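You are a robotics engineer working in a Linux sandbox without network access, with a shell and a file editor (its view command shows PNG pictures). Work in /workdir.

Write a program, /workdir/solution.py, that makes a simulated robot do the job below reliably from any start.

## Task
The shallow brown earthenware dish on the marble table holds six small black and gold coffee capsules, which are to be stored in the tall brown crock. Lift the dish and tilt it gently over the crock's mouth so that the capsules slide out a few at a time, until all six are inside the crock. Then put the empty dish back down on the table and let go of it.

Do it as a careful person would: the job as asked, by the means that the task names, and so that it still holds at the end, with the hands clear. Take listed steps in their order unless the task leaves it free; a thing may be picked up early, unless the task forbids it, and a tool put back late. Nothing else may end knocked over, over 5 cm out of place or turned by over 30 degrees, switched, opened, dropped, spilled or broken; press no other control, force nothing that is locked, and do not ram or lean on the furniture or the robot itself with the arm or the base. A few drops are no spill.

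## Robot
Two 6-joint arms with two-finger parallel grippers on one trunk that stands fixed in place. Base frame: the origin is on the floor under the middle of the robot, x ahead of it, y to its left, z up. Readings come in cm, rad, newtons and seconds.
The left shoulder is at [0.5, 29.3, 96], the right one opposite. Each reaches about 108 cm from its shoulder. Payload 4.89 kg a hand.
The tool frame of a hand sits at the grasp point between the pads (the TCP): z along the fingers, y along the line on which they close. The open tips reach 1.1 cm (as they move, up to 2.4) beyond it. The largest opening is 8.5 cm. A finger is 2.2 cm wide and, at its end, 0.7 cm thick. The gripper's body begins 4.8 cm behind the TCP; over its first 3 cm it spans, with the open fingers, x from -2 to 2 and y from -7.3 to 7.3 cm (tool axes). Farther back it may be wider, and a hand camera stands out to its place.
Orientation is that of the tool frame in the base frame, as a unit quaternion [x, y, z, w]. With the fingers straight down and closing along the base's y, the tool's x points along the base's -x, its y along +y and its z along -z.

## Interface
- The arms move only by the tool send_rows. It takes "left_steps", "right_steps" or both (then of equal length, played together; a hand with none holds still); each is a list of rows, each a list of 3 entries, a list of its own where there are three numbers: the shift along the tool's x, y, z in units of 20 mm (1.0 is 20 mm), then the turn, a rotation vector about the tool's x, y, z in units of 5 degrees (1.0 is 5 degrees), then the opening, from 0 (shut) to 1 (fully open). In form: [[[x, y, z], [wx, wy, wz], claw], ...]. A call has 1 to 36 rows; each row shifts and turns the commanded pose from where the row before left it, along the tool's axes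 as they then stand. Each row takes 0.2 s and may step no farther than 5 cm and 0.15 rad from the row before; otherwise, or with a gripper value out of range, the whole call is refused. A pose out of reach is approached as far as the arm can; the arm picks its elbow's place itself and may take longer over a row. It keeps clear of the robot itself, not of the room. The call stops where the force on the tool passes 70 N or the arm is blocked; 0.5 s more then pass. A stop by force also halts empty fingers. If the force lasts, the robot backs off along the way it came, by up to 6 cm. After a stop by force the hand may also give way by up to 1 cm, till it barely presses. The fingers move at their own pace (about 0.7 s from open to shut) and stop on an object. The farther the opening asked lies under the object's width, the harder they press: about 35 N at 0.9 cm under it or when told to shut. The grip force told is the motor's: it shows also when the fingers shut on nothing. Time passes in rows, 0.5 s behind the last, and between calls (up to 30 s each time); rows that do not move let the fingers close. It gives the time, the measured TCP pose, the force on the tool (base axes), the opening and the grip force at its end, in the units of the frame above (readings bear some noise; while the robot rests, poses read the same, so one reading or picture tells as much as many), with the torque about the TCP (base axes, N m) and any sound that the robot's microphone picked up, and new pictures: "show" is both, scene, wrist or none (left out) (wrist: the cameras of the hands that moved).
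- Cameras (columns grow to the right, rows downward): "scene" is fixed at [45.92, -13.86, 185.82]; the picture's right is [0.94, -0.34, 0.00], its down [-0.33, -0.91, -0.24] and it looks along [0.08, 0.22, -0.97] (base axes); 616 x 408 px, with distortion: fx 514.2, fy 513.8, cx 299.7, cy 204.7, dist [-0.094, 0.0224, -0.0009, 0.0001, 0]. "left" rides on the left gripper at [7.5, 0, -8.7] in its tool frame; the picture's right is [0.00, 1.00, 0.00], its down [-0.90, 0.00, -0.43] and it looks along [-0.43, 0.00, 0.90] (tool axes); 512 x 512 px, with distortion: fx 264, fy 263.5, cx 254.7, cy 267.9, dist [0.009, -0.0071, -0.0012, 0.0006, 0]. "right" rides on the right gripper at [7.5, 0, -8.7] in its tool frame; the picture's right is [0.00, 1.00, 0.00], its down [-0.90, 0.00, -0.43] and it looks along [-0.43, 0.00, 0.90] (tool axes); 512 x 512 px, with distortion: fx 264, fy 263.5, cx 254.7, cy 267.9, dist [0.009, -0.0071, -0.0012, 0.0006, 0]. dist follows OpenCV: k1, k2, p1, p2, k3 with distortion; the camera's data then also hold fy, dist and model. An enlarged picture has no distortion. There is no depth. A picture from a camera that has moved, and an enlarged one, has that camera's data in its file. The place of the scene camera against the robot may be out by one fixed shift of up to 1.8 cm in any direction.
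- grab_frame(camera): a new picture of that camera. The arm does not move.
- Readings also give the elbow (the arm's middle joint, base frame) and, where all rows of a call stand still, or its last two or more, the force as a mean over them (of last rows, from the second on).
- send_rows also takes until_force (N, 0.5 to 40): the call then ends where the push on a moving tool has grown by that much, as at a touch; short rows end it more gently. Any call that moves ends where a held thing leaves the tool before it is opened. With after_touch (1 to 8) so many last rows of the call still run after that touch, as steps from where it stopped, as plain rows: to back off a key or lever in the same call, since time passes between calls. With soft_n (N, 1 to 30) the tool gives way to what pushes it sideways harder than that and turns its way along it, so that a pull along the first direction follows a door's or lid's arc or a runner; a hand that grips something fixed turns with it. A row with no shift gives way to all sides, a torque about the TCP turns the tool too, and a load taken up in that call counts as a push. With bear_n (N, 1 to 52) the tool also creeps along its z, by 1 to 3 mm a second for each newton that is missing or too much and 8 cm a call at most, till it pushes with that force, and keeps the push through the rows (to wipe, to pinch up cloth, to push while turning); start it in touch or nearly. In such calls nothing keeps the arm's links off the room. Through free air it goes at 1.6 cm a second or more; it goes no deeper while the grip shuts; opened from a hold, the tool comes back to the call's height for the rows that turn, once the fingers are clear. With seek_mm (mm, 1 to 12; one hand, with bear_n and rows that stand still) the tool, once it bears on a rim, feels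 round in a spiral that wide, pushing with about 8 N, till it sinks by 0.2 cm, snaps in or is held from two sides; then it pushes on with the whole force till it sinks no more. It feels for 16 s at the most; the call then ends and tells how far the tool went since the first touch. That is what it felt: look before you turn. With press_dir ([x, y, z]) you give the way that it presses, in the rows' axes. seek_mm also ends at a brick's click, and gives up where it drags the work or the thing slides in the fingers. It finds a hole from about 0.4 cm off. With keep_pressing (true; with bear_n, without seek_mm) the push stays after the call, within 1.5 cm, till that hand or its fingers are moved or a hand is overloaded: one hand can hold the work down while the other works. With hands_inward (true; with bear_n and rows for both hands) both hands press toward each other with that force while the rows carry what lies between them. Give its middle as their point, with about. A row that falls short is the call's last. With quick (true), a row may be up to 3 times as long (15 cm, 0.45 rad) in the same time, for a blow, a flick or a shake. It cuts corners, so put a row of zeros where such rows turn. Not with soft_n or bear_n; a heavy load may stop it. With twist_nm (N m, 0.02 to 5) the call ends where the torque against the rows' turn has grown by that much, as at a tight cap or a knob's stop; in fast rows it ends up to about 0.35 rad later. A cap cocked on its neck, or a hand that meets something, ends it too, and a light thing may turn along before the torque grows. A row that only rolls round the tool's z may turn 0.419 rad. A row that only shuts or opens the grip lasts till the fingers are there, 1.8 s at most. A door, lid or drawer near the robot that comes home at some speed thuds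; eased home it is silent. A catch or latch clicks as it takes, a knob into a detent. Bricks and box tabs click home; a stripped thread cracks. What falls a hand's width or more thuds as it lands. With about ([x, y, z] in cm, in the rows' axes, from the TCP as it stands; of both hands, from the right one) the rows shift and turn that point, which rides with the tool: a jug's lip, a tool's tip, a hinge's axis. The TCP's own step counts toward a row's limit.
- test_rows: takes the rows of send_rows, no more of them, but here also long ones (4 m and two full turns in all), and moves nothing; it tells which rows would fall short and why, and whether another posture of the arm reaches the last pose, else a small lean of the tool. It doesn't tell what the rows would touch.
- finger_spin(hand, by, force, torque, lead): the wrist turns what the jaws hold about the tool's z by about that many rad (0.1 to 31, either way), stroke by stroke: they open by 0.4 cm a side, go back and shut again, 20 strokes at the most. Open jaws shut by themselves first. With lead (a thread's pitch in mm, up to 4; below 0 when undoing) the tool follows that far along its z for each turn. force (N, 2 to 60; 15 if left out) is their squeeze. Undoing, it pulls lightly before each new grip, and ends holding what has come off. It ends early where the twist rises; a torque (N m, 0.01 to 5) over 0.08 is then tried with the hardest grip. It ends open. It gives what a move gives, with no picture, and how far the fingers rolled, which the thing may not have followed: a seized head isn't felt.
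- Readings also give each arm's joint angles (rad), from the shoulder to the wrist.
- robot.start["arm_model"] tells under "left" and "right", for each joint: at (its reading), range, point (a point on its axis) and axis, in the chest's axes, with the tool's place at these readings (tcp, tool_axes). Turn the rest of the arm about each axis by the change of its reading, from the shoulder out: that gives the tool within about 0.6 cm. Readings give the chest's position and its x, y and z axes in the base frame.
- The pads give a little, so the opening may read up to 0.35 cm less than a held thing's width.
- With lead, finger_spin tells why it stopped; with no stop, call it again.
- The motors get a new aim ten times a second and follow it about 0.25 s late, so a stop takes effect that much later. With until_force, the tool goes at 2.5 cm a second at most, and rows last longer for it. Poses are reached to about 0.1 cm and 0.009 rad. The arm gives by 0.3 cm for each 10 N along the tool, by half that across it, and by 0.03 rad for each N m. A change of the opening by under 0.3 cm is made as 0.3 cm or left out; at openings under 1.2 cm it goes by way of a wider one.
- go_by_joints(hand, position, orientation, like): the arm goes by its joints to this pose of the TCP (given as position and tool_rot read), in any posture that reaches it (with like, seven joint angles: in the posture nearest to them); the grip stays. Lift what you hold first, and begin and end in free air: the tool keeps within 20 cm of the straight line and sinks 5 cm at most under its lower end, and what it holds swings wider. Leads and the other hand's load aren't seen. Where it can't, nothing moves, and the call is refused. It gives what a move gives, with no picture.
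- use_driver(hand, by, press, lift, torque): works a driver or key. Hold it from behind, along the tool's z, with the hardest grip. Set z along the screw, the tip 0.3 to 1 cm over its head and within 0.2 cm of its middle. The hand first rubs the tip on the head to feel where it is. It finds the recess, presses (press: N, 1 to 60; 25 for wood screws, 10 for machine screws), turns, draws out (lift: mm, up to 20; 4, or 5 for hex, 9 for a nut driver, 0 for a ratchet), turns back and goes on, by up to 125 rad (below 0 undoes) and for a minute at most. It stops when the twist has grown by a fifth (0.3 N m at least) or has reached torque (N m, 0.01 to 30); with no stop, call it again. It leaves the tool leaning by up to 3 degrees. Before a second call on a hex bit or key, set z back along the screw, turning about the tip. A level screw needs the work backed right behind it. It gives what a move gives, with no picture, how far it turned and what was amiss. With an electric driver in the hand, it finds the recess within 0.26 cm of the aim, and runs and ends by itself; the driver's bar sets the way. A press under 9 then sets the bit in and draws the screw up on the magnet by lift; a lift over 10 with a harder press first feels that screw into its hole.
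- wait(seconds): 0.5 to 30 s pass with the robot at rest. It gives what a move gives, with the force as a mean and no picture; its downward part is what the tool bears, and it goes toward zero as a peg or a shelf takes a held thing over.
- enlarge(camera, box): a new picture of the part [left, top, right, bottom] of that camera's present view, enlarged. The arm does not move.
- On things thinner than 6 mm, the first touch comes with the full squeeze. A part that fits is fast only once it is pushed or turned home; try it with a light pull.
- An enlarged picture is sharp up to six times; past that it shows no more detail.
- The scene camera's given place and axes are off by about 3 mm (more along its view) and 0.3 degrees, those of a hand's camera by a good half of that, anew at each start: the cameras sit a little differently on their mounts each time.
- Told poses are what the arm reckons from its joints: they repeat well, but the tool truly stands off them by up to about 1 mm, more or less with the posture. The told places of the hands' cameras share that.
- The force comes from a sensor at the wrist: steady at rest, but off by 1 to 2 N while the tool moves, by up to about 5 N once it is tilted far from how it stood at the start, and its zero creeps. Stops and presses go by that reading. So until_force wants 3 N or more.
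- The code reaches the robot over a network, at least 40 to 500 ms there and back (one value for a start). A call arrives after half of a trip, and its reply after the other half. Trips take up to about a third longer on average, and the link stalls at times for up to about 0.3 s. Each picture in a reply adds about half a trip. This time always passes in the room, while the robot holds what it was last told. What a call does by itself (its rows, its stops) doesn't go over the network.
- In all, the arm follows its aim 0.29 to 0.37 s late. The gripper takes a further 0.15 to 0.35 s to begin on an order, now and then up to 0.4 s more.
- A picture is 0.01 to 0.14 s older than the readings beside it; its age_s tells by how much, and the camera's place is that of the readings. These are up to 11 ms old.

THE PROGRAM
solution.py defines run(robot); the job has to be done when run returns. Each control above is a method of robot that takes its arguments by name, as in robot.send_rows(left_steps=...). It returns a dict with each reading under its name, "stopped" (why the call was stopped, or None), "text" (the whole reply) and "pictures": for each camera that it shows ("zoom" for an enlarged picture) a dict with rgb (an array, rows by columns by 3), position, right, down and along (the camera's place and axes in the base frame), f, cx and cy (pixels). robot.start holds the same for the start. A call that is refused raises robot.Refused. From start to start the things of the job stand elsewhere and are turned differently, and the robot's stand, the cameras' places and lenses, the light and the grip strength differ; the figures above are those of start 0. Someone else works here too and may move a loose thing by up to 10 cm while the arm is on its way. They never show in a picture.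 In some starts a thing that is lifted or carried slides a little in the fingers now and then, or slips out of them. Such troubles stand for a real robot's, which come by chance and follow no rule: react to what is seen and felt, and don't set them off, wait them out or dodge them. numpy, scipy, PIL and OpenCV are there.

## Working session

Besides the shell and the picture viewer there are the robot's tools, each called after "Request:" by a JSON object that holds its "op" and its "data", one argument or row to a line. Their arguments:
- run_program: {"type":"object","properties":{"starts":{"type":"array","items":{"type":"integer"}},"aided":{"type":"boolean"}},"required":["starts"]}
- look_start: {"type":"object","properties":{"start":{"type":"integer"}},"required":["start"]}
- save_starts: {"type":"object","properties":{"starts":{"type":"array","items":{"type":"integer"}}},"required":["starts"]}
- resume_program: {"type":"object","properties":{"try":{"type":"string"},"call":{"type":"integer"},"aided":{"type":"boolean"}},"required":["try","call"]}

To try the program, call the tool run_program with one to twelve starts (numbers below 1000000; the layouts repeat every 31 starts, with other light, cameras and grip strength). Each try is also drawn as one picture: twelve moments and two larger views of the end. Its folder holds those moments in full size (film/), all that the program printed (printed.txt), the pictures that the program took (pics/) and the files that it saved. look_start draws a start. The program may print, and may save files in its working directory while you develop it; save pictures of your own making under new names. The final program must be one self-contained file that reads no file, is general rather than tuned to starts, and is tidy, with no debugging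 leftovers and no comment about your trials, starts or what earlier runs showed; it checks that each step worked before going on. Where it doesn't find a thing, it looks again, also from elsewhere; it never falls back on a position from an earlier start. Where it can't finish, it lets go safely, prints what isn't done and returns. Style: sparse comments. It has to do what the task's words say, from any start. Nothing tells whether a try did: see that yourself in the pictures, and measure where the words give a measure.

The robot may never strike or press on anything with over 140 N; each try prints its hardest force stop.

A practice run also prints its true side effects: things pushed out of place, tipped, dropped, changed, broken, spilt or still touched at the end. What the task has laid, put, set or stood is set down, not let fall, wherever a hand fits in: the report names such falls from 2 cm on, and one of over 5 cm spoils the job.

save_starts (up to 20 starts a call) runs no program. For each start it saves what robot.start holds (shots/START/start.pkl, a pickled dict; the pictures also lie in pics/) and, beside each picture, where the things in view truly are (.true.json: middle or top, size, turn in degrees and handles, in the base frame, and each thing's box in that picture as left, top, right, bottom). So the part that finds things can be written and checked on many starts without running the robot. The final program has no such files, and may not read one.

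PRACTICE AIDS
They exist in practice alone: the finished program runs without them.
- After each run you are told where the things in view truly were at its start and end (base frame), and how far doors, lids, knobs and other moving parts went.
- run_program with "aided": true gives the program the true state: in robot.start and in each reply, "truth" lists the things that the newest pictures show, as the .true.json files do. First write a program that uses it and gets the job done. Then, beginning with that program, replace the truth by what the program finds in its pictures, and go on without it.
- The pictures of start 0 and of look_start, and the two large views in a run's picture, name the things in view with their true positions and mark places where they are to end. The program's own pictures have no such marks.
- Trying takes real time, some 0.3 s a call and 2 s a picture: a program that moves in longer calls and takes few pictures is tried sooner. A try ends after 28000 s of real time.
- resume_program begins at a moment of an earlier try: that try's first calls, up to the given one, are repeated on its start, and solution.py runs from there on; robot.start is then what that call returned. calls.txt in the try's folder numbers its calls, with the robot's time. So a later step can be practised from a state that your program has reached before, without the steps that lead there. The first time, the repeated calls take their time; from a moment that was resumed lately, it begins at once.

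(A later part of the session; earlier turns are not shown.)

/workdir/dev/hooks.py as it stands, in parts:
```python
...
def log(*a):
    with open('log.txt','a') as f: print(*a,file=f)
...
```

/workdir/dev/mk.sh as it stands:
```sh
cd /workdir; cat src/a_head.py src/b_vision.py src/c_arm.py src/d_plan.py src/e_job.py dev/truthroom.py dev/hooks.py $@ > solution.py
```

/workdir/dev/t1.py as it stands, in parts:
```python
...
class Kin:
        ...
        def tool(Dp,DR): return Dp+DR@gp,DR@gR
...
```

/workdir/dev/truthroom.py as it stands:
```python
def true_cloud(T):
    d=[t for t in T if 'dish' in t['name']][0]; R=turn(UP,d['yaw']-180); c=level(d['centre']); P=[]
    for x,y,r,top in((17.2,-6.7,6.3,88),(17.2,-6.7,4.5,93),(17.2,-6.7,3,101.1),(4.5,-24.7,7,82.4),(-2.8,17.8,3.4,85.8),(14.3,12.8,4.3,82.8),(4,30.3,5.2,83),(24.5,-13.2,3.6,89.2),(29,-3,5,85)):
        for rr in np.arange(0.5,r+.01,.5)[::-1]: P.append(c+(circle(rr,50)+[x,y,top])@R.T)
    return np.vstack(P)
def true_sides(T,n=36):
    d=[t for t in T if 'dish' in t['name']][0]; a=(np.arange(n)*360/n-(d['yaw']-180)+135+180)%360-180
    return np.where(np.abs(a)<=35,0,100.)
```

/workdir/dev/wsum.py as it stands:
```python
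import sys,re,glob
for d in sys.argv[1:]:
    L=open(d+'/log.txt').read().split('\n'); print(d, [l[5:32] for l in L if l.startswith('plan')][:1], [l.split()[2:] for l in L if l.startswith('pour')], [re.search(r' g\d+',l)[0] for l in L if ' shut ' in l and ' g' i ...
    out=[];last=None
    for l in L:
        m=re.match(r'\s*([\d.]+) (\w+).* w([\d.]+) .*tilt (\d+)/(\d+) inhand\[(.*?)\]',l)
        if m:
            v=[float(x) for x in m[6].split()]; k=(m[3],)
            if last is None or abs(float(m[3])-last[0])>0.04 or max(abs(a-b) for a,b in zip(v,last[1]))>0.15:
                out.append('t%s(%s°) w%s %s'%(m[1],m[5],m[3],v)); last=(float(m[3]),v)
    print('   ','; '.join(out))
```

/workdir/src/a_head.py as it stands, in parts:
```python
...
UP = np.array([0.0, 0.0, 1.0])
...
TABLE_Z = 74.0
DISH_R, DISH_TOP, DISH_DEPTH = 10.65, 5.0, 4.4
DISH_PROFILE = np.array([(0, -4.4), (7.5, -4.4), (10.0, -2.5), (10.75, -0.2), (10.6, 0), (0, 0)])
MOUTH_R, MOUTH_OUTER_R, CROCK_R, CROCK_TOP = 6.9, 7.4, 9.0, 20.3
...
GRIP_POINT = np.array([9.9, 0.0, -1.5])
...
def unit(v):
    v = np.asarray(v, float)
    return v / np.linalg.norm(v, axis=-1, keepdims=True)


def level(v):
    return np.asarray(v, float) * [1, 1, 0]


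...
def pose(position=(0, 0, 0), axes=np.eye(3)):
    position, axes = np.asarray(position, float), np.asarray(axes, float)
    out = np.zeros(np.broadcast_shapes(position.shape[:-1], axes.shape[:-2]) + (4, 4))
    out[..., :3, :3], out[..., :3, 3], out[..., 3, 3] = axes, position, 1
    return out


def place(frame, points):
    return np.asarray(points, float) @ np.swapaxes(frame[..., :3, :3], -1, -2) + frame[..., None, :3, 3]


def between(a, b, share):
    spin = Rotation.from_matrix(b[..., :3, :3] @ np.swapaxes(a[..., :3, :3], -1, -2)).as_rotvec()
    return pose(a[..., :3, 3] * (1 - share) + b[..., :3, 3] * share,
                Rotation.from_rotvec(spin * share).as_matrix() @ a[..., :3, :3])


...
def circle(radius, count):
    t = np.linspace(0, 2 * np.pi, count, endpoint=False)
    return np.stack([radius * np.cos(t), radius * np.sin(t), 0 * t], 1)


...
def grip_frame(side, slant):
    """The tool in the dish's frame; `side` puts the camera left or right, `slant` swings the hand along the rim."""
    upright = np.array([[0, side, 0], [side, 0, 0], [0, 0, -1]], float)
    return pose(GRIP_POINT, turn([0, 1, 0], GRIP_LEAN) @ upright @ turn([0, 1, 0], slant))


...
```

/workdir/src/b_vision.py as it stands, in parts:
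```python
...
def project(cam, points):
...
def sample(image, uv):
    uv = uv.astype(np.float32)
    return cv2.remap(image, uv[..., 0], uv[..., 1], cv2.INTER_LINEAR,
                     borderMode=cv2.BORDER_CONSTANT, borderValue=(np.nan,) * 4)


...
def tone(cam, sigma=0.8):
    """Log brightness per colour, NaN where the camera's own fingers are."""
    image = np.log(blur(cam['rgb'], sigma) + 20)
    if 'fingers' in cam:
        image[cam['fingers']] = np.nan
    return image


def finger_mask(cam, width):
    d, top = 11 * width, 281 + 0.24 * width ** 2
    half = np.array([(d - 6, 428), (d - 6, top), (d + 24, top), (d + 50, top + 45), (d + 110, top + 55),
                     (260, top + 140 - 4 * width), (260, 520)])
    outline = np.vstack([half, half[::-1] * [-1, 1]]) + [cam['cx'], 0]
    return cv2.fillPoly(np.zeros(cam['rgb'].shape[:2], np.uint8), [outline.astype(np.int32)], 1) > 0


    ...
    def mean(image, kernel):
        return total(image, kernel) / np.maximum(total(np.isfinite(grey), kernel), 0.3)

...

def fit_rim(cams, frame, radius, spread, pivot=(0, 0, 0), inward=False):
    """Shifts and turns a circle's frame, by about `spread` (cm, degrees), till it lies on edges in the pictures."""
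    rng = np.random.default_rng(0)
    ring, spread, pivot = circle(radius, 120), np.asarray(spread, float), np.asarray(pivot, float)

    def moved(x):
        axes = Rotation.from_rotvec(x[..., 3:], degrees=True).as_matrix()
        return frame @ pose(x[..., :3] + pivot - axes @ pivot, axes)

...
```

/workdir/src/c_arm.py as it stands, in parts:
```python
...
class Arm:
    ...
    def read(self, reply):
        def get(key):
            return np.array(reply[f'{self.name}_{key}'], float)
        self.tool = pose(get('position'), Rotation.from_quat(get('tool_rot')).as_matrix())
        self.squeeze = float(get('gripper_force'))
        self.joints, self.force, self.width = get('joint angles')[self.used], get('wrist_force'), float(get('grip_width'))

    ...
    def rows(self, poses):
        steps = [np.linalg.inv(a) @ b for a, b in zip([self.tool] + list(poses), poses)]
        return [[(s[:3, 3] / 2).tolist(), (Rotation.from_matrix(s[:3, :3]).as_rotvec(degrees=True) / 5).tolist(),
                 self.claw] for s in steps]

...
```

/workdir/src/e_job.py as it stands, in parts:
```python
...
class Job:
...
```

```bash
cd /workdir; python3 dev/wsum.py runs/012_start*
```

```text
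runs/012_start14 ['right (array([24, -1,  0]),'] [['119.99999999999999', '180']] [' g20'] ['in 6']
    t24.8(1°) w1.28 [0.2, 7.6, 6.3]; t54.1(61°) w1.21 [0.2, 7.8, 6.1]; t89.0(0°) w1.24 [0.2, 7.6, 6.2]
runs/012_start15 ['right (array([22,  1,  0]),'] [['-50.0', '180']] [' g28'] ['in 6']
    t27.7(1°) w1.00 [0.7, -7.5, 6.1]; t41.6(4°) w1.11 [0.8, -7.1, 6.4]; t55.4(42°) w0.97 [0.7, -7.4, 6.0]; t88.7(2°) w0.97 [0.8, -7.6, 5.9]; t96.0(3°) w1.00 [0.7, -7.4, 6.0]; t100.4(6°) w1.19 [0.7, -6.9, 6.6]; t104.2(0°) w1.11 [0.7, -7.0, 6.3]
runs/012_start17 ['right (array([24, -1,  0]),'] [['180.0', '240']] [' g27'] ['in 6']
    t29.4(1°) w1.28 [-0.5, 7.6, 6.3]; t48.6(35°) w1.28 [-0.3, 7.5, 6.2]; t55.0(54°) w1.21 [-0.1, 7.8, 6.0]; t86.7(1°) w1.21 [-0.3, 7.7, 6.1]
runs/012_start18 ['right (array([24, -1,  0]),'] [['119.99999999999999', '180']] [' g26'] ['in 6']
    t28.2(1°) w1.27 [0.1, 7.6, 6.3]; t33.5(12°) w1.64 [0.4, 6.2, 8.9]; t39.8(11°) w1.32 [0.5, 7.3, 8.0]; t51.0(19°) w0.71 [0.7, 8.9, 5.8]; t62.7(55°) w0.48 [1.0, 8.9, 6.4]; t79.5(87°) w0.48 [1.1, 8.9, 6.2]
runs/012_start19 ['right (array([23, -1, 20]),'] [['125.0', '210']] [' g27'] ['in 6']
    t27.4(2°) w1.00 [-1.4, 7.6, 5.9]
runs/012_start20 ['right (array([20,  1,  0]),'] [['-55.00000000000003', '180']] [' g40'] ['in 6']
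    t27.6(1°) w0.99 [-0.6, -7.5, 6.0]; t41.0(2°) w0.95 [-0.5, -7.4, 5.9]; t74.3(97°) w0.95 [-0.7, -7.5, 5.9]; t86.0(4°) w0.92 [-0.7, -7.8, 6.0]; t92.3(5°) w0.75 [-0.7, -8.2, 6.0]
runs/012_start21 ['right (array([22,  1,  0]),'] [['-50.0', '180']] [' g38'] ['in 6']
    t28.6(3°) w0.96 [0.8, -7.6, 5.9]
runs/012_start22 ['right (array([23, -1, 20]),'] [['110.0', '210']] [' g40'] ['in 6']
    t23.7(1°) w1.03 [-1.3, 7.5, 5.9]; t60.1(91°) w0.99 [-1.3, 7.6, 5.8]; t73.8(0°) w1.03 [-1.3, 7.5, 5.9]; t84.2(0°) w0.99 [-1.4, 7.5, 5.9]
runs/012_start23 ['right (array([25, -1,  0]),'] [['175.0', '240']] [' g45'] ['in 6']
    t33.5(2°) w0.96 [-1.0, 7.5, 6.0]; t44.3(1°) w0.96 [-1.0, 7.3, 6.0]; t58.3(45°) w0.96 [-0.8, 7.4, 6.0]; t92.4(1°) w0.96 [-1.0, 7.4, 5.9]
runs/012_start24 ['right (array([26, -1,  0]),'] [['-40.0', '150']] [' g43'] ['in 6']
    t24.8(3°) w1.09 [-1.2, 7.3, 6.2]; t37.8(5°) w0.99 [-0.5, 7.4, 6.1]; t60.0(67°) w0.99 [-0.7, 7.5, 6.1]; t82.8(3°) w0.96 [-0.9, 7.5, 5.9]
runs/012_start26 ['right (array([23, -1, 20]),'] [['125.0', '210']] [' g41'] ['in 6']
    t22.9(3°) w1.00 [-1.5, 7.7, 5.9]
runs/012_start27 ['right (array([20,  1,  0]),'] [['-55.00000000000003', '180']] [' g31'] ['in 6']
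    t24.1(2°) w0.96 [-0.9, -7.6, 6.0]; t28.6(3°) w1.08 [-0.9, -7.2, 6.3]; t35.7(3°) w1.20 [-0.9, -6.8, 6.5]; t56.1(68°) w1.15 [-0.9, -6.9, 6.5]; t58.5(71°) w0.96 [-0.9, -7.4, 6.0]; t77.3(2°) w0.96 [-0.9, -7.6, 5.9]; t83.4(3°) w0.96 [-0.9, -7.4, 6.0]
```

```bash
cd /workdir; sed -n 10,18p runs/012_start18/calls.txt; tail -5 runs/012_start24/log.txt | cut -c1-200; cat > dev/e2.py <<'E'

def inhand(a,r):
    a.read(r); d=[t for t in r.get('truth',[]) if 'dish' in t['name']]
    if not d: return 'no dish'
    p=place(np.linalg.inv(a.tool),[d[0]['centre']])[0]
    return 't%.1f z%.1f w%.2f g%.0f %s tilt%d dz%.1f Fz%.1f'%(r['time'],a.tool[2,3],a.width,r[a.name+'_gripper_force'],p.round(1),d[0]['tilt'],d[0]['centre'][2]-76.9,a.force[2])
def do(self):
    a=[a for a in self.arms if a.width<5][0]; a.claw=0.0; R=self.robot
    top=pose([-1,-1,19])@a.tool
    b=a.tool.copy(); P=[between(b,top,k/16) for k in range(1,17)]
    for i in range(0,16):
        r=R.send_rows(**{a.name+'_steps':a.rows(P[i:i+1])}); log(inhand(a,r))
Job.do=do
E
sh dev/mk.sh dev/e2.py
```

```text
10 19.7 s send_rows
11 22.9 s send_rows
12 25.8 s send_rows
13 28.2 s send_rows
14 28.7 s grab_frame
15 33.5 s send_rows
16 34.0 s grab_frame
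17 39.8 s send_rows
18 40.2 s grab_frame
 93.8 track 0.48 g43 w0.96 F[-0.7  0.1 -4.3] err[-0.09 -0.26  0.32] tilt 0/0 inhand[-0.9  7.5  6. ] crockerr[-0.   0.2]
        in 6 
   STOPPED stopped in row 9 (right hand): the force on the tool changed by as much as was asked; the commanded pose now lies on the row's line, as far along as the tool got
 96.9 down g43 w0.96 F[-1.2  0.  -2.2] err[-0.12 -0.23  0.22] tilt 0/0 inhand[-0.9  7.5  5.9] crockerr[-0.   0.2]
        in 6 
```

Request:
{"op": "resume_program", "data": {
  "try": "012_start18",
  "call": 14,
  "aided": true
}}

```text
start 18: the program ran to its end; ended at 51 s after 16 calls; force stops 0; side effects: tea dish is still touched; picture: runs/013_start18/film.png
truly, at the start (base frame, cm): earthenware dish middle [66.9, -6.8, 76.9], turned 180.0 degrees; salting crock middle [45.8, 7.9, 84.3], turned 180.0 degrees; coffee capsule middle [71.9, -9.3, 76.5], turned 101.0 degrees; coffee capsule middle [68.5, -11.8, 76.5], turned 129.0 degrees; coffee capsule middle [72.5, -5.2, 76.5], turned 177.0 degrees; coffee capsule middle [62.9, -6.8, 76.5], turned 180.0 degrees; coffee capsule middle [66.9, -2.8, 76.5], turned 180.0 degrees; coffee capsule middle [66.9, -6.8, 76.5], turned 180.0 degrees
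truly, at the end (base frame, cm): earthenware dish middle [65.2, -7.8, 96.0], turned -175.0 degrees; salting crock middle [45.8, 7.9, 84.3], turned 180.0 degrees; coffee capsule middle [71.1, -7.8, 95.3], turned 100.0 degrees; coffee capsule middle [68.6, -10.1, 95.9], turned 136.0 degrees; coffee capsule middle [70.1, -4.4, 94.7], turned 170.0 degrees; coffee capsule middle [62.8, -5.4, 95.4], turned -175.0 degrees; coffee capsule middle [65.8, -2.2, 94.6], turned -174.0 degrees; coffee capsule middle [66.5, -5.6, 95.2], turned -174.0 degrees; red trivet middle [66.9, -6.8, 74.4], turned 180.0 degrees; coffee bowl middle [71.4, -31.5, 78.3], turned 180.0 degrees; water carafe middle [84.1, -13.5, 87.6], turned 180.0 degrees; woven place mat middle [72.7, -34.0, 74.1], turned 172.0 degrees; ribbed glass middle [64.1, 11.0, 80.0], turned 180.0 degrees; ribbed glass middle [91.4, -20.0, 81.7], turned 180.0 degrees; marble table middle [72.1, -5.0, 37.0], turned 126.0 degrees; china hen egg cup middle [81.2, 6.0, 78.4], turned -165.0 degrees
```

```bash
cd /workdir; cat runs/013*/log.txt
```

```text
t30.2 z81.6 w1.27 g26 [0.1 7.6 6.3] tilt1 dz4.2 Fz-5.3
t31.5 z82.8 w1.27 g26 [0.1 7.6 6.3] tilt1 dz5.4 Fz-4.7
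t32.9 z84.0 w2.16 g22 [0.3 4.6 9. ] tilt21 dz2.7 Fz-5.6
t34.2 z85.2 w1.68 g27 [0.3 5.9 8.2] tilt12 dz5.2 Fz-5.2
t35.5 z86.4 w1.68 g27 [0.3 5.9 8.3] tilt12 dz6.3 Fz-5.0
t36.8 z87.5 w1.68 g27 [0.3 5.9 8.3] tilt12 dz7.5 Fz-5.0
t38.3 z88.8 w1.68 g26 [0.3 6.  8.3] tilt11 dz8.9 Fz-5.0
t39.6 z89.9 w1.68 g27 [0.4 6.  8.3] tilt12 dz9.9 Fz-5.1
t41.0 z91.1 w1.68 g27 [0.4 6.  8.2] tilt12 dz11.2 Fz-4.8
t42.3 z92.3 w1.68 g27 [0.3 6.  8.3] tilt12 dz12.3 Fz-5.0
t43.6 z93.5 w1.68 g27 [0.3 5.9 8.2] tilt12 dz13.5 Fz-5.2
t44.9 z94.7 w1.68 g27 [0.3 6.  8.3] tilt12 dz14.7 Fz-4.9
t46.2 z95.9 w1.68 g27 [0.3 6.  8.3] tilt12 dz15.9 Fz-5.0
t47.5 z97.1 w1.68 g27 [0.3 6.  8.2] tilt12 dz17.1 Fz-5.3
t49.1 z98.2 w1.64 g26 [0.4 6.  8.7] tilt11 dz17.9 Fz-4.9
t50.4 z99.5 w1.64 g26 [0.4 6.  8.8] tilt11 dz19.1 Fz-5.0
```

```bash
cd /workdir; cat > dev/data.py <<'E'
import pickle,json,glob,time,os,re
from PIL import Image
np.set_printoptions(precision=2,suppress=True,linewidth=200,legacy='1.25')
def load(f,width=None):
    c={k:(np.array(v) if isinstance(v,list) else v) for k,v in json.load(open(f[:-4]+'.json')).items()}; c['rgb']=np.array(Image.open(f).convert('RGB'))
    if width is not None: c['fingers']=finger_mask(c,width)
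    return c
def truth(sn):
    return json.load(open(f'shots/{sn if sn<40 else sn%31}/pics/000_scene.true.json'))['things']
def runs(pat=('009','010','012')):
    out=[]
    for p in pat:
        for d in sorted(glob.glob(f'runs/{p}_start*'),key=lambda d:int(d.split('start')[1])):
            P=[f for f in sorted(glob.glob(d+'/pics/*.png')) if '/000_' not in f]
            out.append((d,int(d.split('start')[1]),P))
    return out
def draw(im,cam,pts,col,k=1):
    for u in project(cam,pts):
        cv2.circle(im,(int(round((u[0]+.5)*k)),int(round((u[1]+.5)*k))),1,col,-1)
E
cat > dev/t6.py <<'E'
ims=[]
for d,sn,P in runs():
    if sn not in (2,20): continue
    T=truth(sn); c=level(T[0]['centre'])+79*UP
    for f in (P[2],P[3]):
        cam=load(f); u=project(cam,c+circle(13,8)); m=(u.max(0)+u.min(0))/2; h=int((u.max(0)-u.min(0)).max()/2); k=760/(2*h)
        im=cv2.resize(cam['rgb'],None,fx=k,fy=k,interpolation=cv2.INTER_CUBIC)
        draw(im,cam,c+circle(10.65,90),(0,255,0),k); draw(im,cam,c+circle(10,90)-2.5*UP,(0,255,255),k); draw(im,cam,c+circle(7.5,90)-4.4*UP,(255,255,0),k)
        ims.append(cv2.getRectSubPix(im,(760,760),tuple(m*k)))
cv2.imwrite('dev/a.png',np.vstack([np.hstack(ims[:2]),np.hstack(ims[2:])])[:,:,::-1])
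E
cat > dev/go.sh <<'E'
cd /workdir; cat src/a_head.py src/b_vision.py src/c_arm.py src/d_plan.py dev/truthroom.py dev/data.py $@ > dev/t.py; python3 dev/t.py
E
python3 -c "
import json;print(json.load(open('/workdir/shots/2/pics/000_scene.true.json')))" | cut -c1-400; sh dev/go.sh dev/t6.py
```

```text
{'time_s': 0.0, 'things': [{'name': 'earthenware dish', 'centre': [67.0, -11.8, 76.9], 'size': [21.6, 21.6, 4.4], 'yaw': 180.0, 'tilt': 0, 'foot_top_z': [74.7, 79.1], 'box': [334, 101, 433, 193]}, {'name': 'salting crock', 'centre': [45.9, 2.9, 84.3], 'size': [18.0, 17.1, 20.0], 'yaw': -180.0, 'tilt': 0, 'foot_top_z': [74.2, 94.4], 'box': [250, 166, 341, 265]}, {'name': 'coffee capsule', 'centre':
```

View /workdir/dev/a.png

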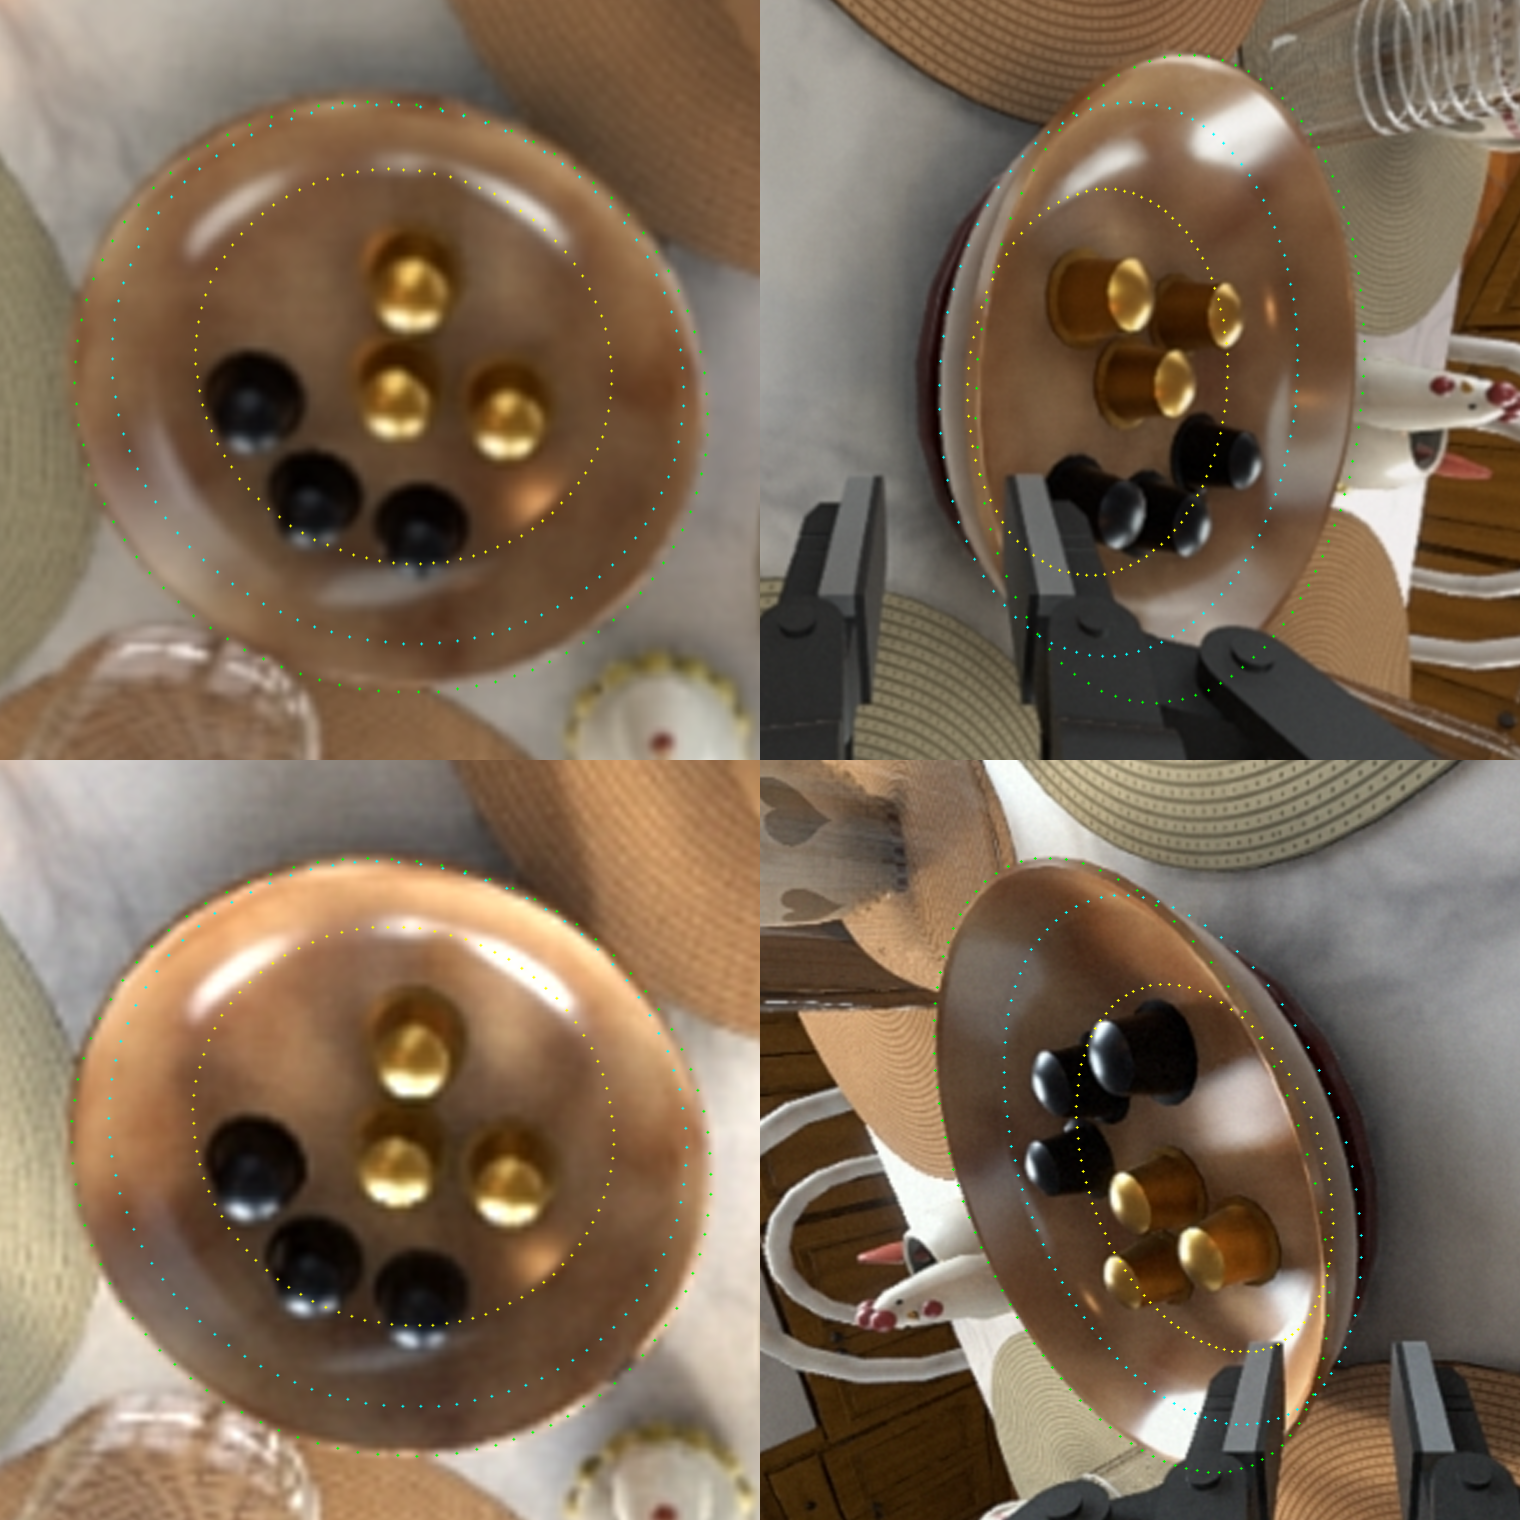

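```bash
cd /workdir; python3 - <<'E'
s=open('src/b_vision.py').read()
i=s.index('def fit_rim')
s=s[:i]+'''def outline(kind, eye):
    """Rings along which the dish or the crock's mouth shows edges when seen from `eye`, with a weight per point."""
    out = circle(1, 96)
    if kind == 'crock':
        return MOUTH_R * out[None], np.full((1, 96), 1 / 96)
    bend = BEND_R * out - BEND_DEPTH * UP
    wall_seen = np.clip((unit(eye - bend) * unit(out - 0.31 * UP)).sum(1) / 0.2, 0, 1)
    weights = np.stack([1 - RIM_FADE * wall_seen, wall_seen])
    return np.stack([DISH_R * out, bend]), weights / weights.sum()


def fit_outline(cam, kind, frame, spread, pivot=(0, 0, 0)):
    """Shifts and turns a frame, by about `spread` (cm, degrees), till the outline lies on the picture's edges."""
    rng = np.random.default_rng(0)
    spread, pivot = np.asarray(spread, float), np.asarray(pivot, float)

    def moved(x):
        axes = Rotation.from_rotvec(x[..., 3:], degrees=True).as_matrix()
        return frame @ pose(x[..., :3] + pivot - axes @ pivot, axes)

    def support(x):
        uv = project(cam, place(moved(x), rings.reshape(-1, 3))).reshape(len(x), *rings.shape[:2], 2)
        t = unit(np.roll(uv, -1, 2) - np.roll(uv, 1, 2) + 1e-9)[:, weights > 0]
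        uv = uv[:, weights > 0]
        dx, dy = sample(gx, uv), sample(gy, uv)
        across, along = dx * t[..., 1:] - dy * t[..., :1], dx * t[..., :1] + dy * t[..., 1:]
        if kind == 'crock':
            across = np.maximum(-across, 0)
        edge = np.maximum(np.linalg.norm(across, axis=-1) - np.linalg.norm(along, axis=-1), 0)
        return np.nan_to_num(edge / (edge + 0.05), nan=0.2) @ weights[weights > 0]

    x, cloud = np.zeros(6), rng.normal(size=(1500, 6)) * spread
    for sigma in (2.5, 1.5, 0.9):
        gx, gy = np.gradient(tone(cam, sigma) * sigma, axis=(1, 0))
        for _ in range(4):
            rings, weights = outline(kind, place(np.linalg.inv(moved(x)), [cam['position']])[0])
            score = support(cloud) - 0.004 * ((cloud / (spread + 1e-9)) ** 2).sum(1)
            elite = cloud[np.argsort(-score)[:30]]
            x = elite[:8].mean(0)
            step = (elite[rng.integers(30, size=300)] - elite[rng.integers(30, size=300)]) * 0.5
            cloud = elite[rng.integers(30, size=300)] + step + rng.normal(size=(300, 6)) * spread * 0.02 * sigma
            cloud[:30] = elite
    return moved(x), float(support(x[None])[0])
'''
open('src/b_vision.py','w').write(s)
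s=open('src/a_head.py').read()
s=s.replace("DISH_PROFILE =","BEND_R, BEND_DEPTH, RIM_FADE = 10.0, 2.5, 0.5\nDISH_PROFILE =")
open('src/a_head.py','w').write(s)
E
cat > dev/t7.py <<'E'
D=[]
for d,sn,P in runs():
    T=truth(sn); c=level(T[0]['centre'])+79*UP; m=level(T[1]['centre'])+94.3*UP
    D.append((sn,c,m,load(P[2],8.5),load(P[3],2.4)))
def ev(tag):
    E=[];t=time.time()
    for sn,c,m,a,b in D:
        r=[]
        for cam in(a,b):
            F,s=fit_outline(cam,'dish',pose(c+[.3,-.3,0]),[.5,.5,0,0,0,0]); r+=[*(F[:2,3]-c[:2]),s]
        F,s=fit_outline(a,'crock',pose(m+[.3,-.3,0]),[.5,.5,0,0,0,0]); r+=[*(F[:2,3]-m[:2]),s]
        E.append(r)
    E=np.array(E); print(tag,'mean',E.mean(0),'sd',E.std(0),'max',np.abs(E).max(0),round((time.time()-t)/72,2)); return E
E=ev('base')
for DISH_R,BEND_R in((10.55,9.9),(10.45,9.8),(10.55,10.0)): ev((DISH_R,BEND_R))
E
sh dev/go.sh dev/t7.py
```

```text
base mean [-0.22 -0.21  0.66 -0.03  0.01  0.58 -0.   -0.04  0.83] sd [0.19 0.15 0.06 0.14 0.21 0.06 0.17 0.12 0.04] max [0.63 0.48 0.77 0.33 0.63 0.66 0.37 0.24 0.89] 0.15
(10.55, 9.9) mean [-0.24 -0.24  0.67 -0.07 -0.03  0.59 -0.   -0.04  0.83] sd [0.19 0.15 0.07 0.13 0.17 0.06 0.17 0.12 0.04] max [0.62 0.53 0.8  0.31 0.4  0.69 0.37 0.24 0.89] 0.15
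(10.45, 9.8) mean [-0.26 -0.26  0.65 -0.16 -0.06  0.58 -0.   -0.04  0.83] sd [0.18 0.15 0.08 0.14 0.19 0.06 0.17 0.12 0.04] max [0.51 0.55 0.8  0.42 0.46 0.7  0.37 0.24 0.89] 0.16
(10.55, 10.0) mean [-0.24 -0.24  0.67 -0.06  0.04  0.59 -0.   -0.04  0.83] sd [0.19 0.15 0.07 0.14 0.17 0.06 0.17 0.12 0.04] max [0.62 0.53 0.8  0.28 0.43 0.68 0.37 0.24 0.89] 0.15
```

```bash
cd /workdir; sed -i 's/^DISH_R, DISH_TOP, DISH_DEPTH = 10.65/DISH_R, DISH_TOP, DISH_DEPTH = 10.55/' src/a_head.py; cat > dev/t8.py <<'E'
import sys
def track(cam,tool,hold):
    fits=[fit_outline(cam,'dish',tool@np.linalg.inv(hold),s,GRIP_POINT) for s in SPREADS]
    frame,s=max(zip(fits,(0.015,0,0)),key=lambda f:f[0][1]+f[1])[0]
    return np.linalg.inv(frame)@tool,s,[f[1] for f in fits]
SPREADS=([0.2,0,0.25,2,3,3],[0.6,0,0.8,5,10,6])
ALL=[]
for d,sn,P in runs():
    R=pickle.load(open(d+'/rec.pkl','rb'))
    if not R: continue
    m=re.search(r'plan \w+ \(array\(\[(.*?)\]',open(d+'/log.txt').read()); _,side,slant=map(int,m[1].split(','))
    hold=grip_frame(side,slant); E=[]
    for tag,cam,tool,_,T,w in R:
        hold,s,ss=track(cam,tool,hold); D=tool@np.linalg.inv(hold); t=[t for t in T if 'dish' in t['name']][0]
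        E.append((np.linalg.norm(D[:3,3]-2.15*D[:3,2]-t['centre']),np.degrees(np.arccos(min(1,D[2,2])))-t['tilt'],s,ss[1]>ss[0]+.015))
    E=np.array(E); print(sn,'err %.2f max %.2f tilt sd %.1f max %.1f sup %.2f..%.2f wide %d'%(E[:,0].mean(),E[:,0].max(),E[:,1].std(),np.abs(E[:,1]).max(),E[:,2].min(),E[:,2].max(),E[:,3].sum()), E[:,0].round(1) if E[:,0].max()>.7 else '')
E
sh dev/go.sh dev/t8.py
```

```text
0 err 0.48 max 0.66 tilt sd 0.6 max 1.4 sup 0.33..0.49 wide 1 
3 err 0.68 max 1.11 tilt sd 0.6 max 1.4 sup 0.36..0.54 wide 2 [0.6 0.7 0.8 0.9 0.9 0.9 1.1 1.1 0.7 0.7 0.6 0.6 0.4 0.2 0.5 0.5 0.3]
1 err 0.32 max 0.67 tilt sd 0.4 max 0.7 sup 0.44..0.54 wide 2 
4 err 0.53 max 0.73 tilt sd 0.5 max 1.3 sup 0.41..0.54 wide 0 [0.2 0.2 0.4 0.4 0.5 0.6 0.7 0.7 0.7 0.6 0.7 0.6 0.6 0.4 0.5 0.6 0.5]
5 err 0.38 max 0.49 tilt sd 0.4 max 0.8 sup 0.46..0.52 wide 0 
6 err 0.16 max 0.25 tilt sd 0.4 max 0.6 sup 0.43..0.55 wide 0 
7 err 0.42 max 0.68 tilt sd 0.6 max 1.3 sup 0.39..0.53 wide 0 
8 err 0.88 max 1.20 tilt sd 0.7 max 2.0 sup 0.42..0.53 wide 3 [0.5 0.5 0.9 1.1 0.9 0.9 0.9 1.  0.8 1.2 0.9 0.9 1.  1.1 1.  1.  0.3]
9 err 0.61 max 0.90 tilt sd 0.5 max 0.9 sup 0.43..0.52 wide 1 [0.4 0.5 0.4 0.6 0.6 0.8 0.8 0.9 0.9 0.8 0.4 0.4 0.3 0.5 0.7 0.8 0.5]
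10 err 0.62 max 1.37 tilt sd 1.1 max 2.5 sup 0.35..0.53 wide 5 [0.1 1.4 0.8 0.9 0.9 1.  0.6 0.6 0.5 0.5 0.4 0.6 0.6 0.6 0.8 0.2 0.2]
11 err 0.45 max 0.80 tilt sd 0.5 max 1.2 sup 0.38..0.56 wide 1 [0.2 0.8 0.5 0.4 0.4 0.4 0.4 0.5 0.5 0.6 0.4 0.4 0.3 0.7 0.4 0.4 0.4]
14 err 0.65 max 1.14 tilt sd 0.7 max 1.7 sup 0.37..0.57 wide 2 [0.3 0.5 0.3 1.1 1.1 0.7 0.7 0.5 0.8 0.9 0.8 0.8 0.6 0.5 0.4 0.7 0.4]
15 err 0.30 max 0.49 tilt sd 0.4 max 0.9 sup 0.41..0.55 wide 0 
17 err 0.68 max 0.97 tilt sd 0.9 max 1.7 sup 0.40..0.50 wide 2 [0.  0.6 0.9 0.8 1.  1.  0.9 0.9 0.7 0.5 0.6 0.5 0.4 0.5 0.8 0.9 0.7]
18 err 0.98 max 1.60 tilt sd 4.5 max 11.1 sup 0.28..0.60 wide 3 [0.2 0.3 0.3 0.2 1.5 1.2 1.  0.9 1.3 1.6 1.5 1.5 1.6 0.6]
19 err 1.24 max 2.57 tilt sd 0.6 max 1.4 sup 0.47..0.56 wide 4 [0.1 0.1 0.2 0.2 0.2 0.4 0.4 1.1 1.8 2.4 2.6 2.2 2.2 2.2 2.1 2.  0.6]
20 err 0.74 max 0.99 tilt sd 0.8 max 1.5 sup 0.42..0.58 wide 1 [0.3 0.5 0.5 0.6 0.8 0.9 0.7 0.9 1.  0.9 0.9 0.9 1.  0.8 0.3 0.8 0.8]
21 err 0.21 max 0.40 tilt sd 0.6 max 1.2 sup 0.40..0.52 wide 0 
22 err 0.31 max 0.81 tilt sd 0.6 max 1.2 sup 0.51..0.56 wide 0 [0.2 0.3 0.2 0.1 0.2 0.2 0.2 0.3 0.1 0.3 0.3 0.7 0.8 0.7 0.3 0.2 0.2]
23 err 0.61 max 0.88 tilt sd 0.3 max 0.6 sup 0.44..0.57 wide 1 [0.4 0.6 0.7 0.6 0.5 0.4 0.7 0.6 0.6 0.5 0.5 0.6 0.6 0.6 0.9 0.9 0.6]
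24 err 0.51 max 0.65 tilt sd 0.4 max 0.9 sup 0.41..0.51 wide 0 
26 err 0.34 max 0.54 tilt sd 0.4 max 0.7 sup 0.46..0.56 wide 0 
27 err 0.74 max 0.97 tilt sd 0.6 max 1.4 sup 0.49..0.59 wide 0 [0.3 0.5 0.7 0.8 0.9 1.  0.9 1.  1.  0.8 0.7 0.6 0.8 0.6 0.4 0.8 0.8]
```

```bash
cd /workdir; cat > dev/t9.py <<'E'
ims=[]
for sn,k in((19,9),(8,9),(27,6),(18,9)):
    d=[r for r in runs() if r[1]==sn][0][0]; R=pickle.load(open(d+'/rec.pkl','rb'))
    m=re.search(r'plan \w+ \(array\(\[(.*?)\]',open(d+'/log.txt').read()); _,side,slant=map(int,m[1].split(','))
    hold=grip_frame(side,slant)
    for tag,cam,tool,old,T,w in R[:k+1]:
        fits=[fit_outline(cam,'dish',tool@np.linalg.inv(hold),s,GRIP_POINT) for s in ([0.2,0,0.25,2,3,3],[0.6,0,0.8,5,10,6])]
        frame,s=max(zip(fits,(0.015,0,0)),key=lambda f:f[0][1]+f[1])[0]; hold=np.linalg.inv(frame)@tool
    t=[t for t in T if 'dish' in t['name']][0]; O=tool@np.linalg.inv(old)
    print(sn,w,'new',(frame[:3,3]-2.15*frame[:3,2]-t['centre'])@tool[:3,:3],'old',(O[:3,3]-2.15*O[:3,2]-t['centre'])@tool[:3,:3])
    im=cv2.resize(cam['rgb'],None,fx=1.5,fy=1.5); im[cv2.resize(cam['fingers'].astype(np.uint8),None,fx=1.5,fy=1.5)>0,2]+=40
    rings,wt=outline('dish',place(np.linalg.inv(frame),[cam['position']])[0])
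    draw(im,cam,place(frame,rings[wt>0]),(0,255,0),1.5)
    rings,wt=outline('dish',place(np.linalg.inv(O),[cam['position']])[0])
    draw(im,cam,place(O,rings[wt>0]),(255,0,255),1.5); ims.append(im[:640])
cv2.imwrite('dev/a.png',np.vstack([np.hstack(ims[:2]),np.hstack(ims[2:])])[:,:,::-1])
E
sh dev/go.sh dev/t9.py
```

```text
19 1.0 new [0.69 0.91 2.07] old [ 0.15 -0.21 -0.02]
8 0.93 new [0.69 0.54 0.82] old [ 0.37 -0.   -0.09]
27 1.2 new [ 0.31 -0.43  0.76] old [ 0.03  0.2  -0.25]
18 0.48 new [ 0.96 -0.82  0.98] old [ 0.25 -1.63  0.67]
```

View /workdir/dev/a.png

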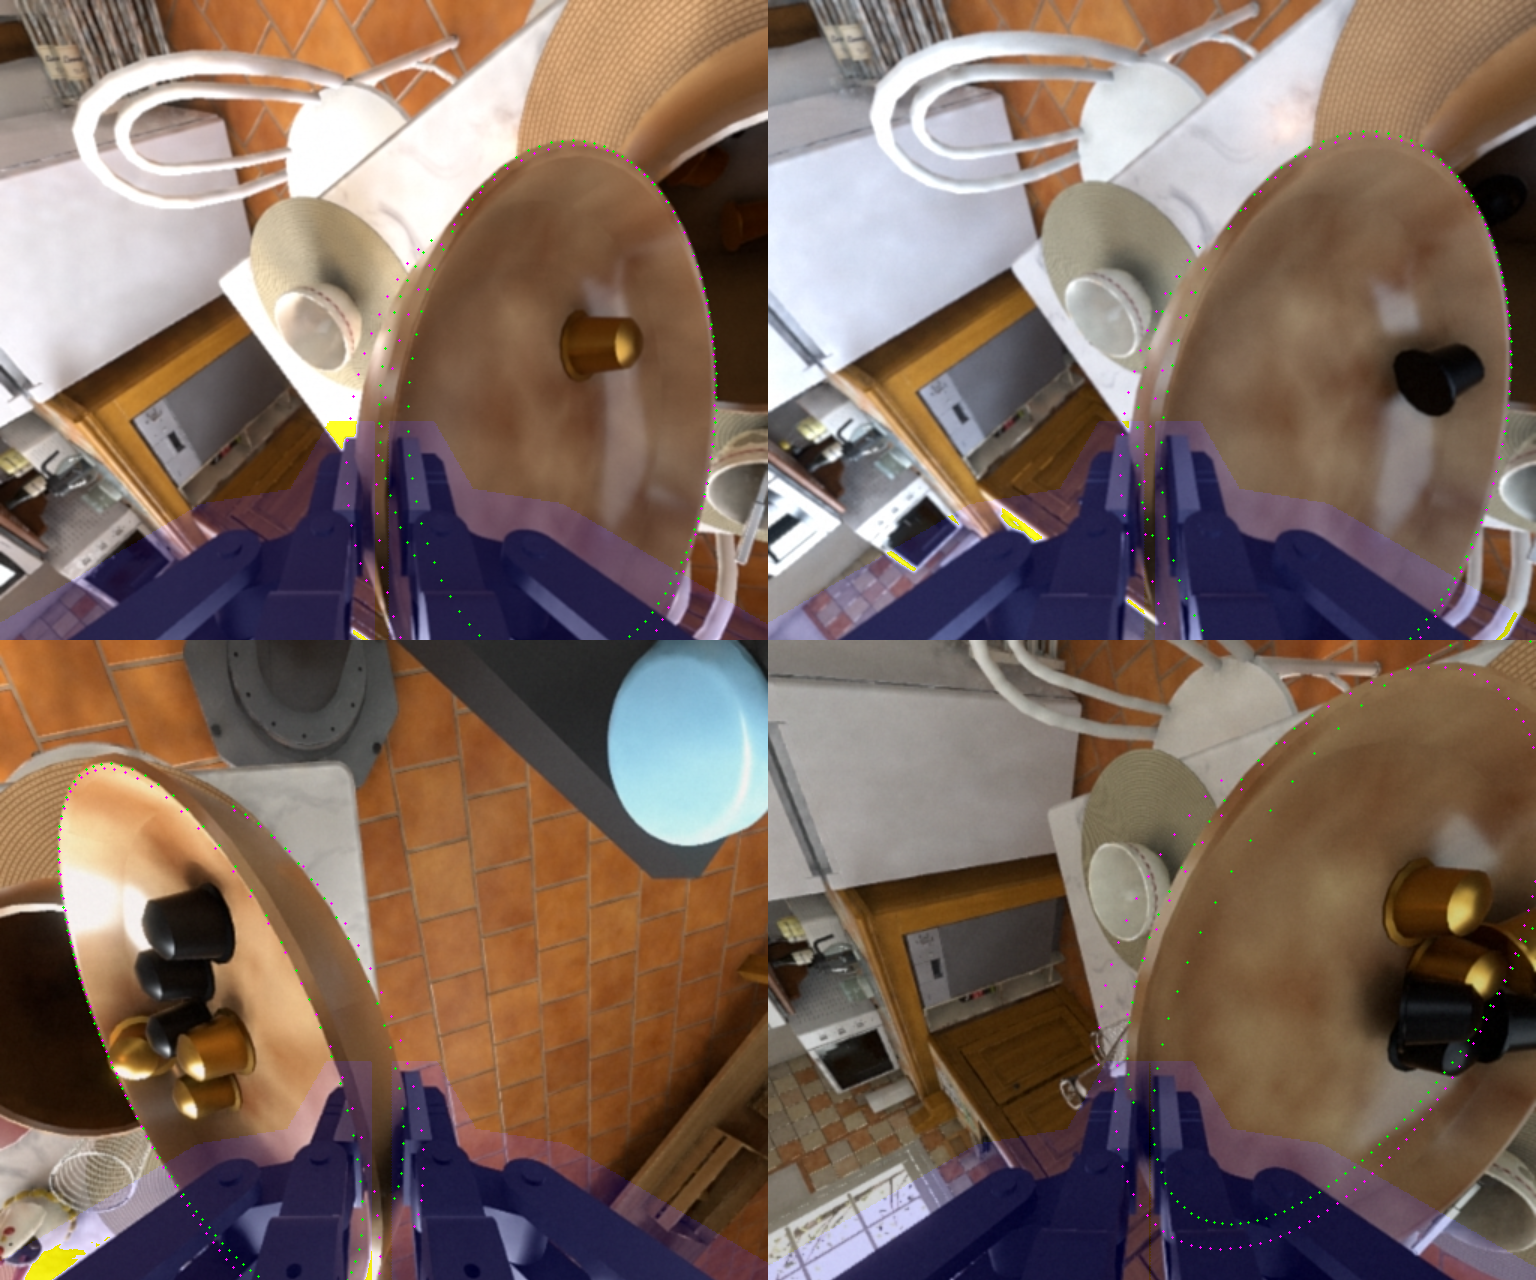

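```bash
cd /workdir; python3 - <<'E'
s=open('src/b_vision.py').read()
s=s.replace("def fit_outline(cam, kind, frame, spread, pivot=(0, 0, 0)):","def fit_outline(cam, kind, frame, spread, joint=np.eye(4)):")
s=s.replace('''"""Shifts and turns a frame, by about `spread` (cm, degrees), till the outline lies on the picture's edges."""''','''"""Moves a frame by about `spread` (cm, degrees; in the joint's axes) till the outline lies on the picture's edges.

    Gives the new frame, its support from the edges, and the support that the old one had.
    """''')
s=s.replace("spread, pivot = np.asarray(spread, float), np.asarray(pivot, float)","spread, rest = np.asarray(spread, float), np.linalg.inv(joint) @ frame")
s=s.replace('''        axes = Rotation.from_rotvec(x[..., 3:], degrees=True).as_matrix()
        return frame @ pose(x[..., :3] + pivot - axes @ pivot, axes)
''','''        return joint @ pose(x[..., :3], Rotation.from_rotvec(x[..., 3:], degrees=True).as_matrix()) @ rest
''')
s=s.replace("return moved(x), float(support(x[None])[0])","return (moved(x), *support(np.stack([x, 0 * x])))")
s=s.replace("- 0.004 * ((cloud","- PRIOR * ((cloud")
s+="\nPRIOR=0.004\n"
open('src/b_vision.py','w').write(s)
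E
cat > dev/t8.py <<'E'
import sys
from multiprocessing import Pool
cv2.setNumThreads(1)
PAR=dict(SEAT=0.35,NARROW=[0,0.08,0.25,2.5,2,1.5],FIRST=[0,0.15,0.2,3,3,4],WIDE=[0,0.1,0.8,10,6,4],GAIN=0.01,DISH_R=10.65,BEND_R=10.0,BEND_DEPTH=2.5,PRIOR=0.004,RIM_FADE=0.5)
def pinch(hold):
    rim=place(np.linalg.inv(hold),circle(DISH_R,720)); rim=rim[np.linalg.norm(rim,axis=1)<8]
    return rim[np.abs(rim[:,0]).argmin()]
def track(cam,tool,hold,w,w0,s0):
    inner=np.sign(np.linalg.inv(hold)[1,3]); p=pinch(hold)
    dy=inner*(w/2-SEAT)-p[1] if w0 is None else inner*(w-w0)/2
    hold=hold@pose([0,-dy,0]); joint=tool@pose(p+[0,dy,0]); old=tool@np.linalg.inv(hold)
    frame,s,before=fit_outline(cam,'dish',old,FIRST if w0 is None else NARROW,joint); wide=0
    if w0 is not None and (abs(w-w0)>0.25 or s<0.8*s0):
        f2,s2,_=fit_outline(cam,'dish',old,WIDE,joint)
        if s2>s+0.01: frame,s,wide=f2,s2,1
    if w0 is not None and s<before+GAIN: frame=old
    return np.linalg.inv(frame)@tool,s,wide
def one(a):
    (d,sn,P),par=a; globals().update(par)
    R=pickle.load(open(d+'/rec.pkl','rb'))
    if not R: return
    m=re.search(r'plan \w+ \(array\(\[(.*?)\]',open(d+'/log.txt').read()); _,side,slant=map(int,m[1].split(','))
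    hold=grip_frame(side,slant); E=[]; w0=s=None
    for tag,cam,tool,old,T,w in R:
        hold,s,wide=track(cam,tool,hold,w,w0,s); w0=w; D=tool@np.linalg.inv(hold); t=[t for t in T if 'dish' in t['name']][0]
        e=(D[:3,3]-2.15*D[:3,2]-t['centre'])@tool[:3,:3]*[1,-side,1]
        E.append((np.linalg.norm(e),np.degrees(np.arccos(min(1,D[2,2])))-t['tilt'],s,wide,*e))
    return sn,np.array(E)
def ev(show=False,**k):
    with Pool(2) as p: O=[o for o in p.map(one,[(r,{**PAR,**k}) for r in runs()]) if o]
    A=np.vstack([E for sn,E in O if sn not in(10,18)])
    print(k,'err %.2f p95 %.2f max %.2f'%(A[:,0].mean(),np.percentile(A[:,0],95),A[:,0].max()),'bias',A[:,4:].mean(0),'sd',A[:,4:].std(0),'tilt %.1f %.1f'%(A[:,1].mean(),A[:,1].std()),'sup %.3f'%A[:,2].mean(),'hard',[E[:,0].mean().round(2) for sn,E in O if sn in(10,18)],flush=True)
    if show:
        for sn,E in O:
            if E[:,0].max()>.6: print('  ',sn,E[:,0].round(1),E[:,2].min().round(2),E[:,3].sum())
E
cat > dev/t8b.py <<'E'
ev(True); ev(DISH_R=10.55); ev(BEND_R=9.85); ev(BEND_R=10.15);ev(RIM_FADE=0.0); ev(PRIOR=0.01)
E
time sh dev/go.sh dev/t8.py dev/t8b.py
```

```text
{} err 0.35 p95 0.84 max 1.37 bias [0.05 0.12 0.17] sd [0.2  0.18 0.26] tilt -0.1 0.5 sup 0.488 hard [0.48, 0.38]
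   3 [0.3 0.5 0.5 0.4 0.5 0.6 0.6 0.6 0.6 0.7 0.6 0.7 0.4 0.3 0.3 0.1 0.1] 0.37 1.0
   8 [0.2 0.3 0.5 0.5 0.5 0.6 0.7 0.8 0.7 0.8 0.8 0.7 0.8 0.8 0.6 0.7 0.3] 0.4 0.0
   10 [0.2 1.8 0.8 0.7 0.6 0.8 0.6 0.5 0.4 0.3 0.1 0.1 0.1 0.1 0.4 0.3 0.3] 0.31 2.0
   17 [0.2 0.2 0.2 0.3 0.5 0.5 0.6 0.8 0.6 0.5 0.3 0.1 0.2 0.2 0.2 0.2 0.2] 0.41 1.0
   18 [0.2 0.2 0.2 0.1 0.5 0.8 0.3 0.4 0.4 0.4 0.4 0.5 0.4 0.6] 0.31 2.0
   19 [0.1 0.1 0.1 0.1 0.1 0.3 0.4 0.6 0.7 0.6 0.8 0.8 0.8 0.8 0.9 0.6 0.4] 0.46 0.0
   23 [0.5 0.5 0.6 0.5 0.4 0.4 0.7 0.8 0.9 1.  1.  1.1 1.1 1.2 1.4 1.4 1.4] 0.42 0.0
   26 [0.1 0.  0.2 0.2 0.2 0.5 0.6 0.7 0.8 1.  0.9 1.  1.  1.1 1.1 1.  0.8] 0.45 0.0
   27 [0.2 0.3 0.1 0.3 0.3 0.4 0.3 0.6 0.6 0.6 0.7 0.6 0.6 0.6 0.6 0.6 0.3] 0.46 0.0
{'DISH_R': 10.55} err 0.46 p95 0.95 max 1.47 bias [0.16 0.19 0.27] sd [0.2  0.18 0.28] tilt -0.2 0.6 sup 0.484 hard [0.26, 0.36]
{'BEND_R': 9.85} err 0.43 p95 0.91 max 1.29 bias [0.13 0.06 0.16] sd [0.2  0.23 0.33] tilt -0.4 0.8 sup 0.473 hard [0.29, 0.35]
{'BEND_R': 10.15} err 0.62 p95 1.16 max 1.40 bias [0.09 0.33 0.44] sd [0.2  0.2  0.29] tilt -0.3 0.7 sup 0.478 hard [0.81, 0.27]
{'RIM_FADE': 0.0} err 0.31 p95 0.71 max 1.03 bias [0.04 0.09 0.12] sd [0.18 0.15 0.23] tilt -0.1 0.5 sup 0.490 hard [0.26, 0.31]
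{'PRIOR': 0.01} err 0.30 p95 0.67 max 1.18 bias [0.05 0.09 0.12] sd [0.18 0.16 0.21] tilt -0.1 0.5 sup 0.485 hard [2.61, 0.44]
real	3m37.052s
user	6m0.099s
sys	0m47.035s
```

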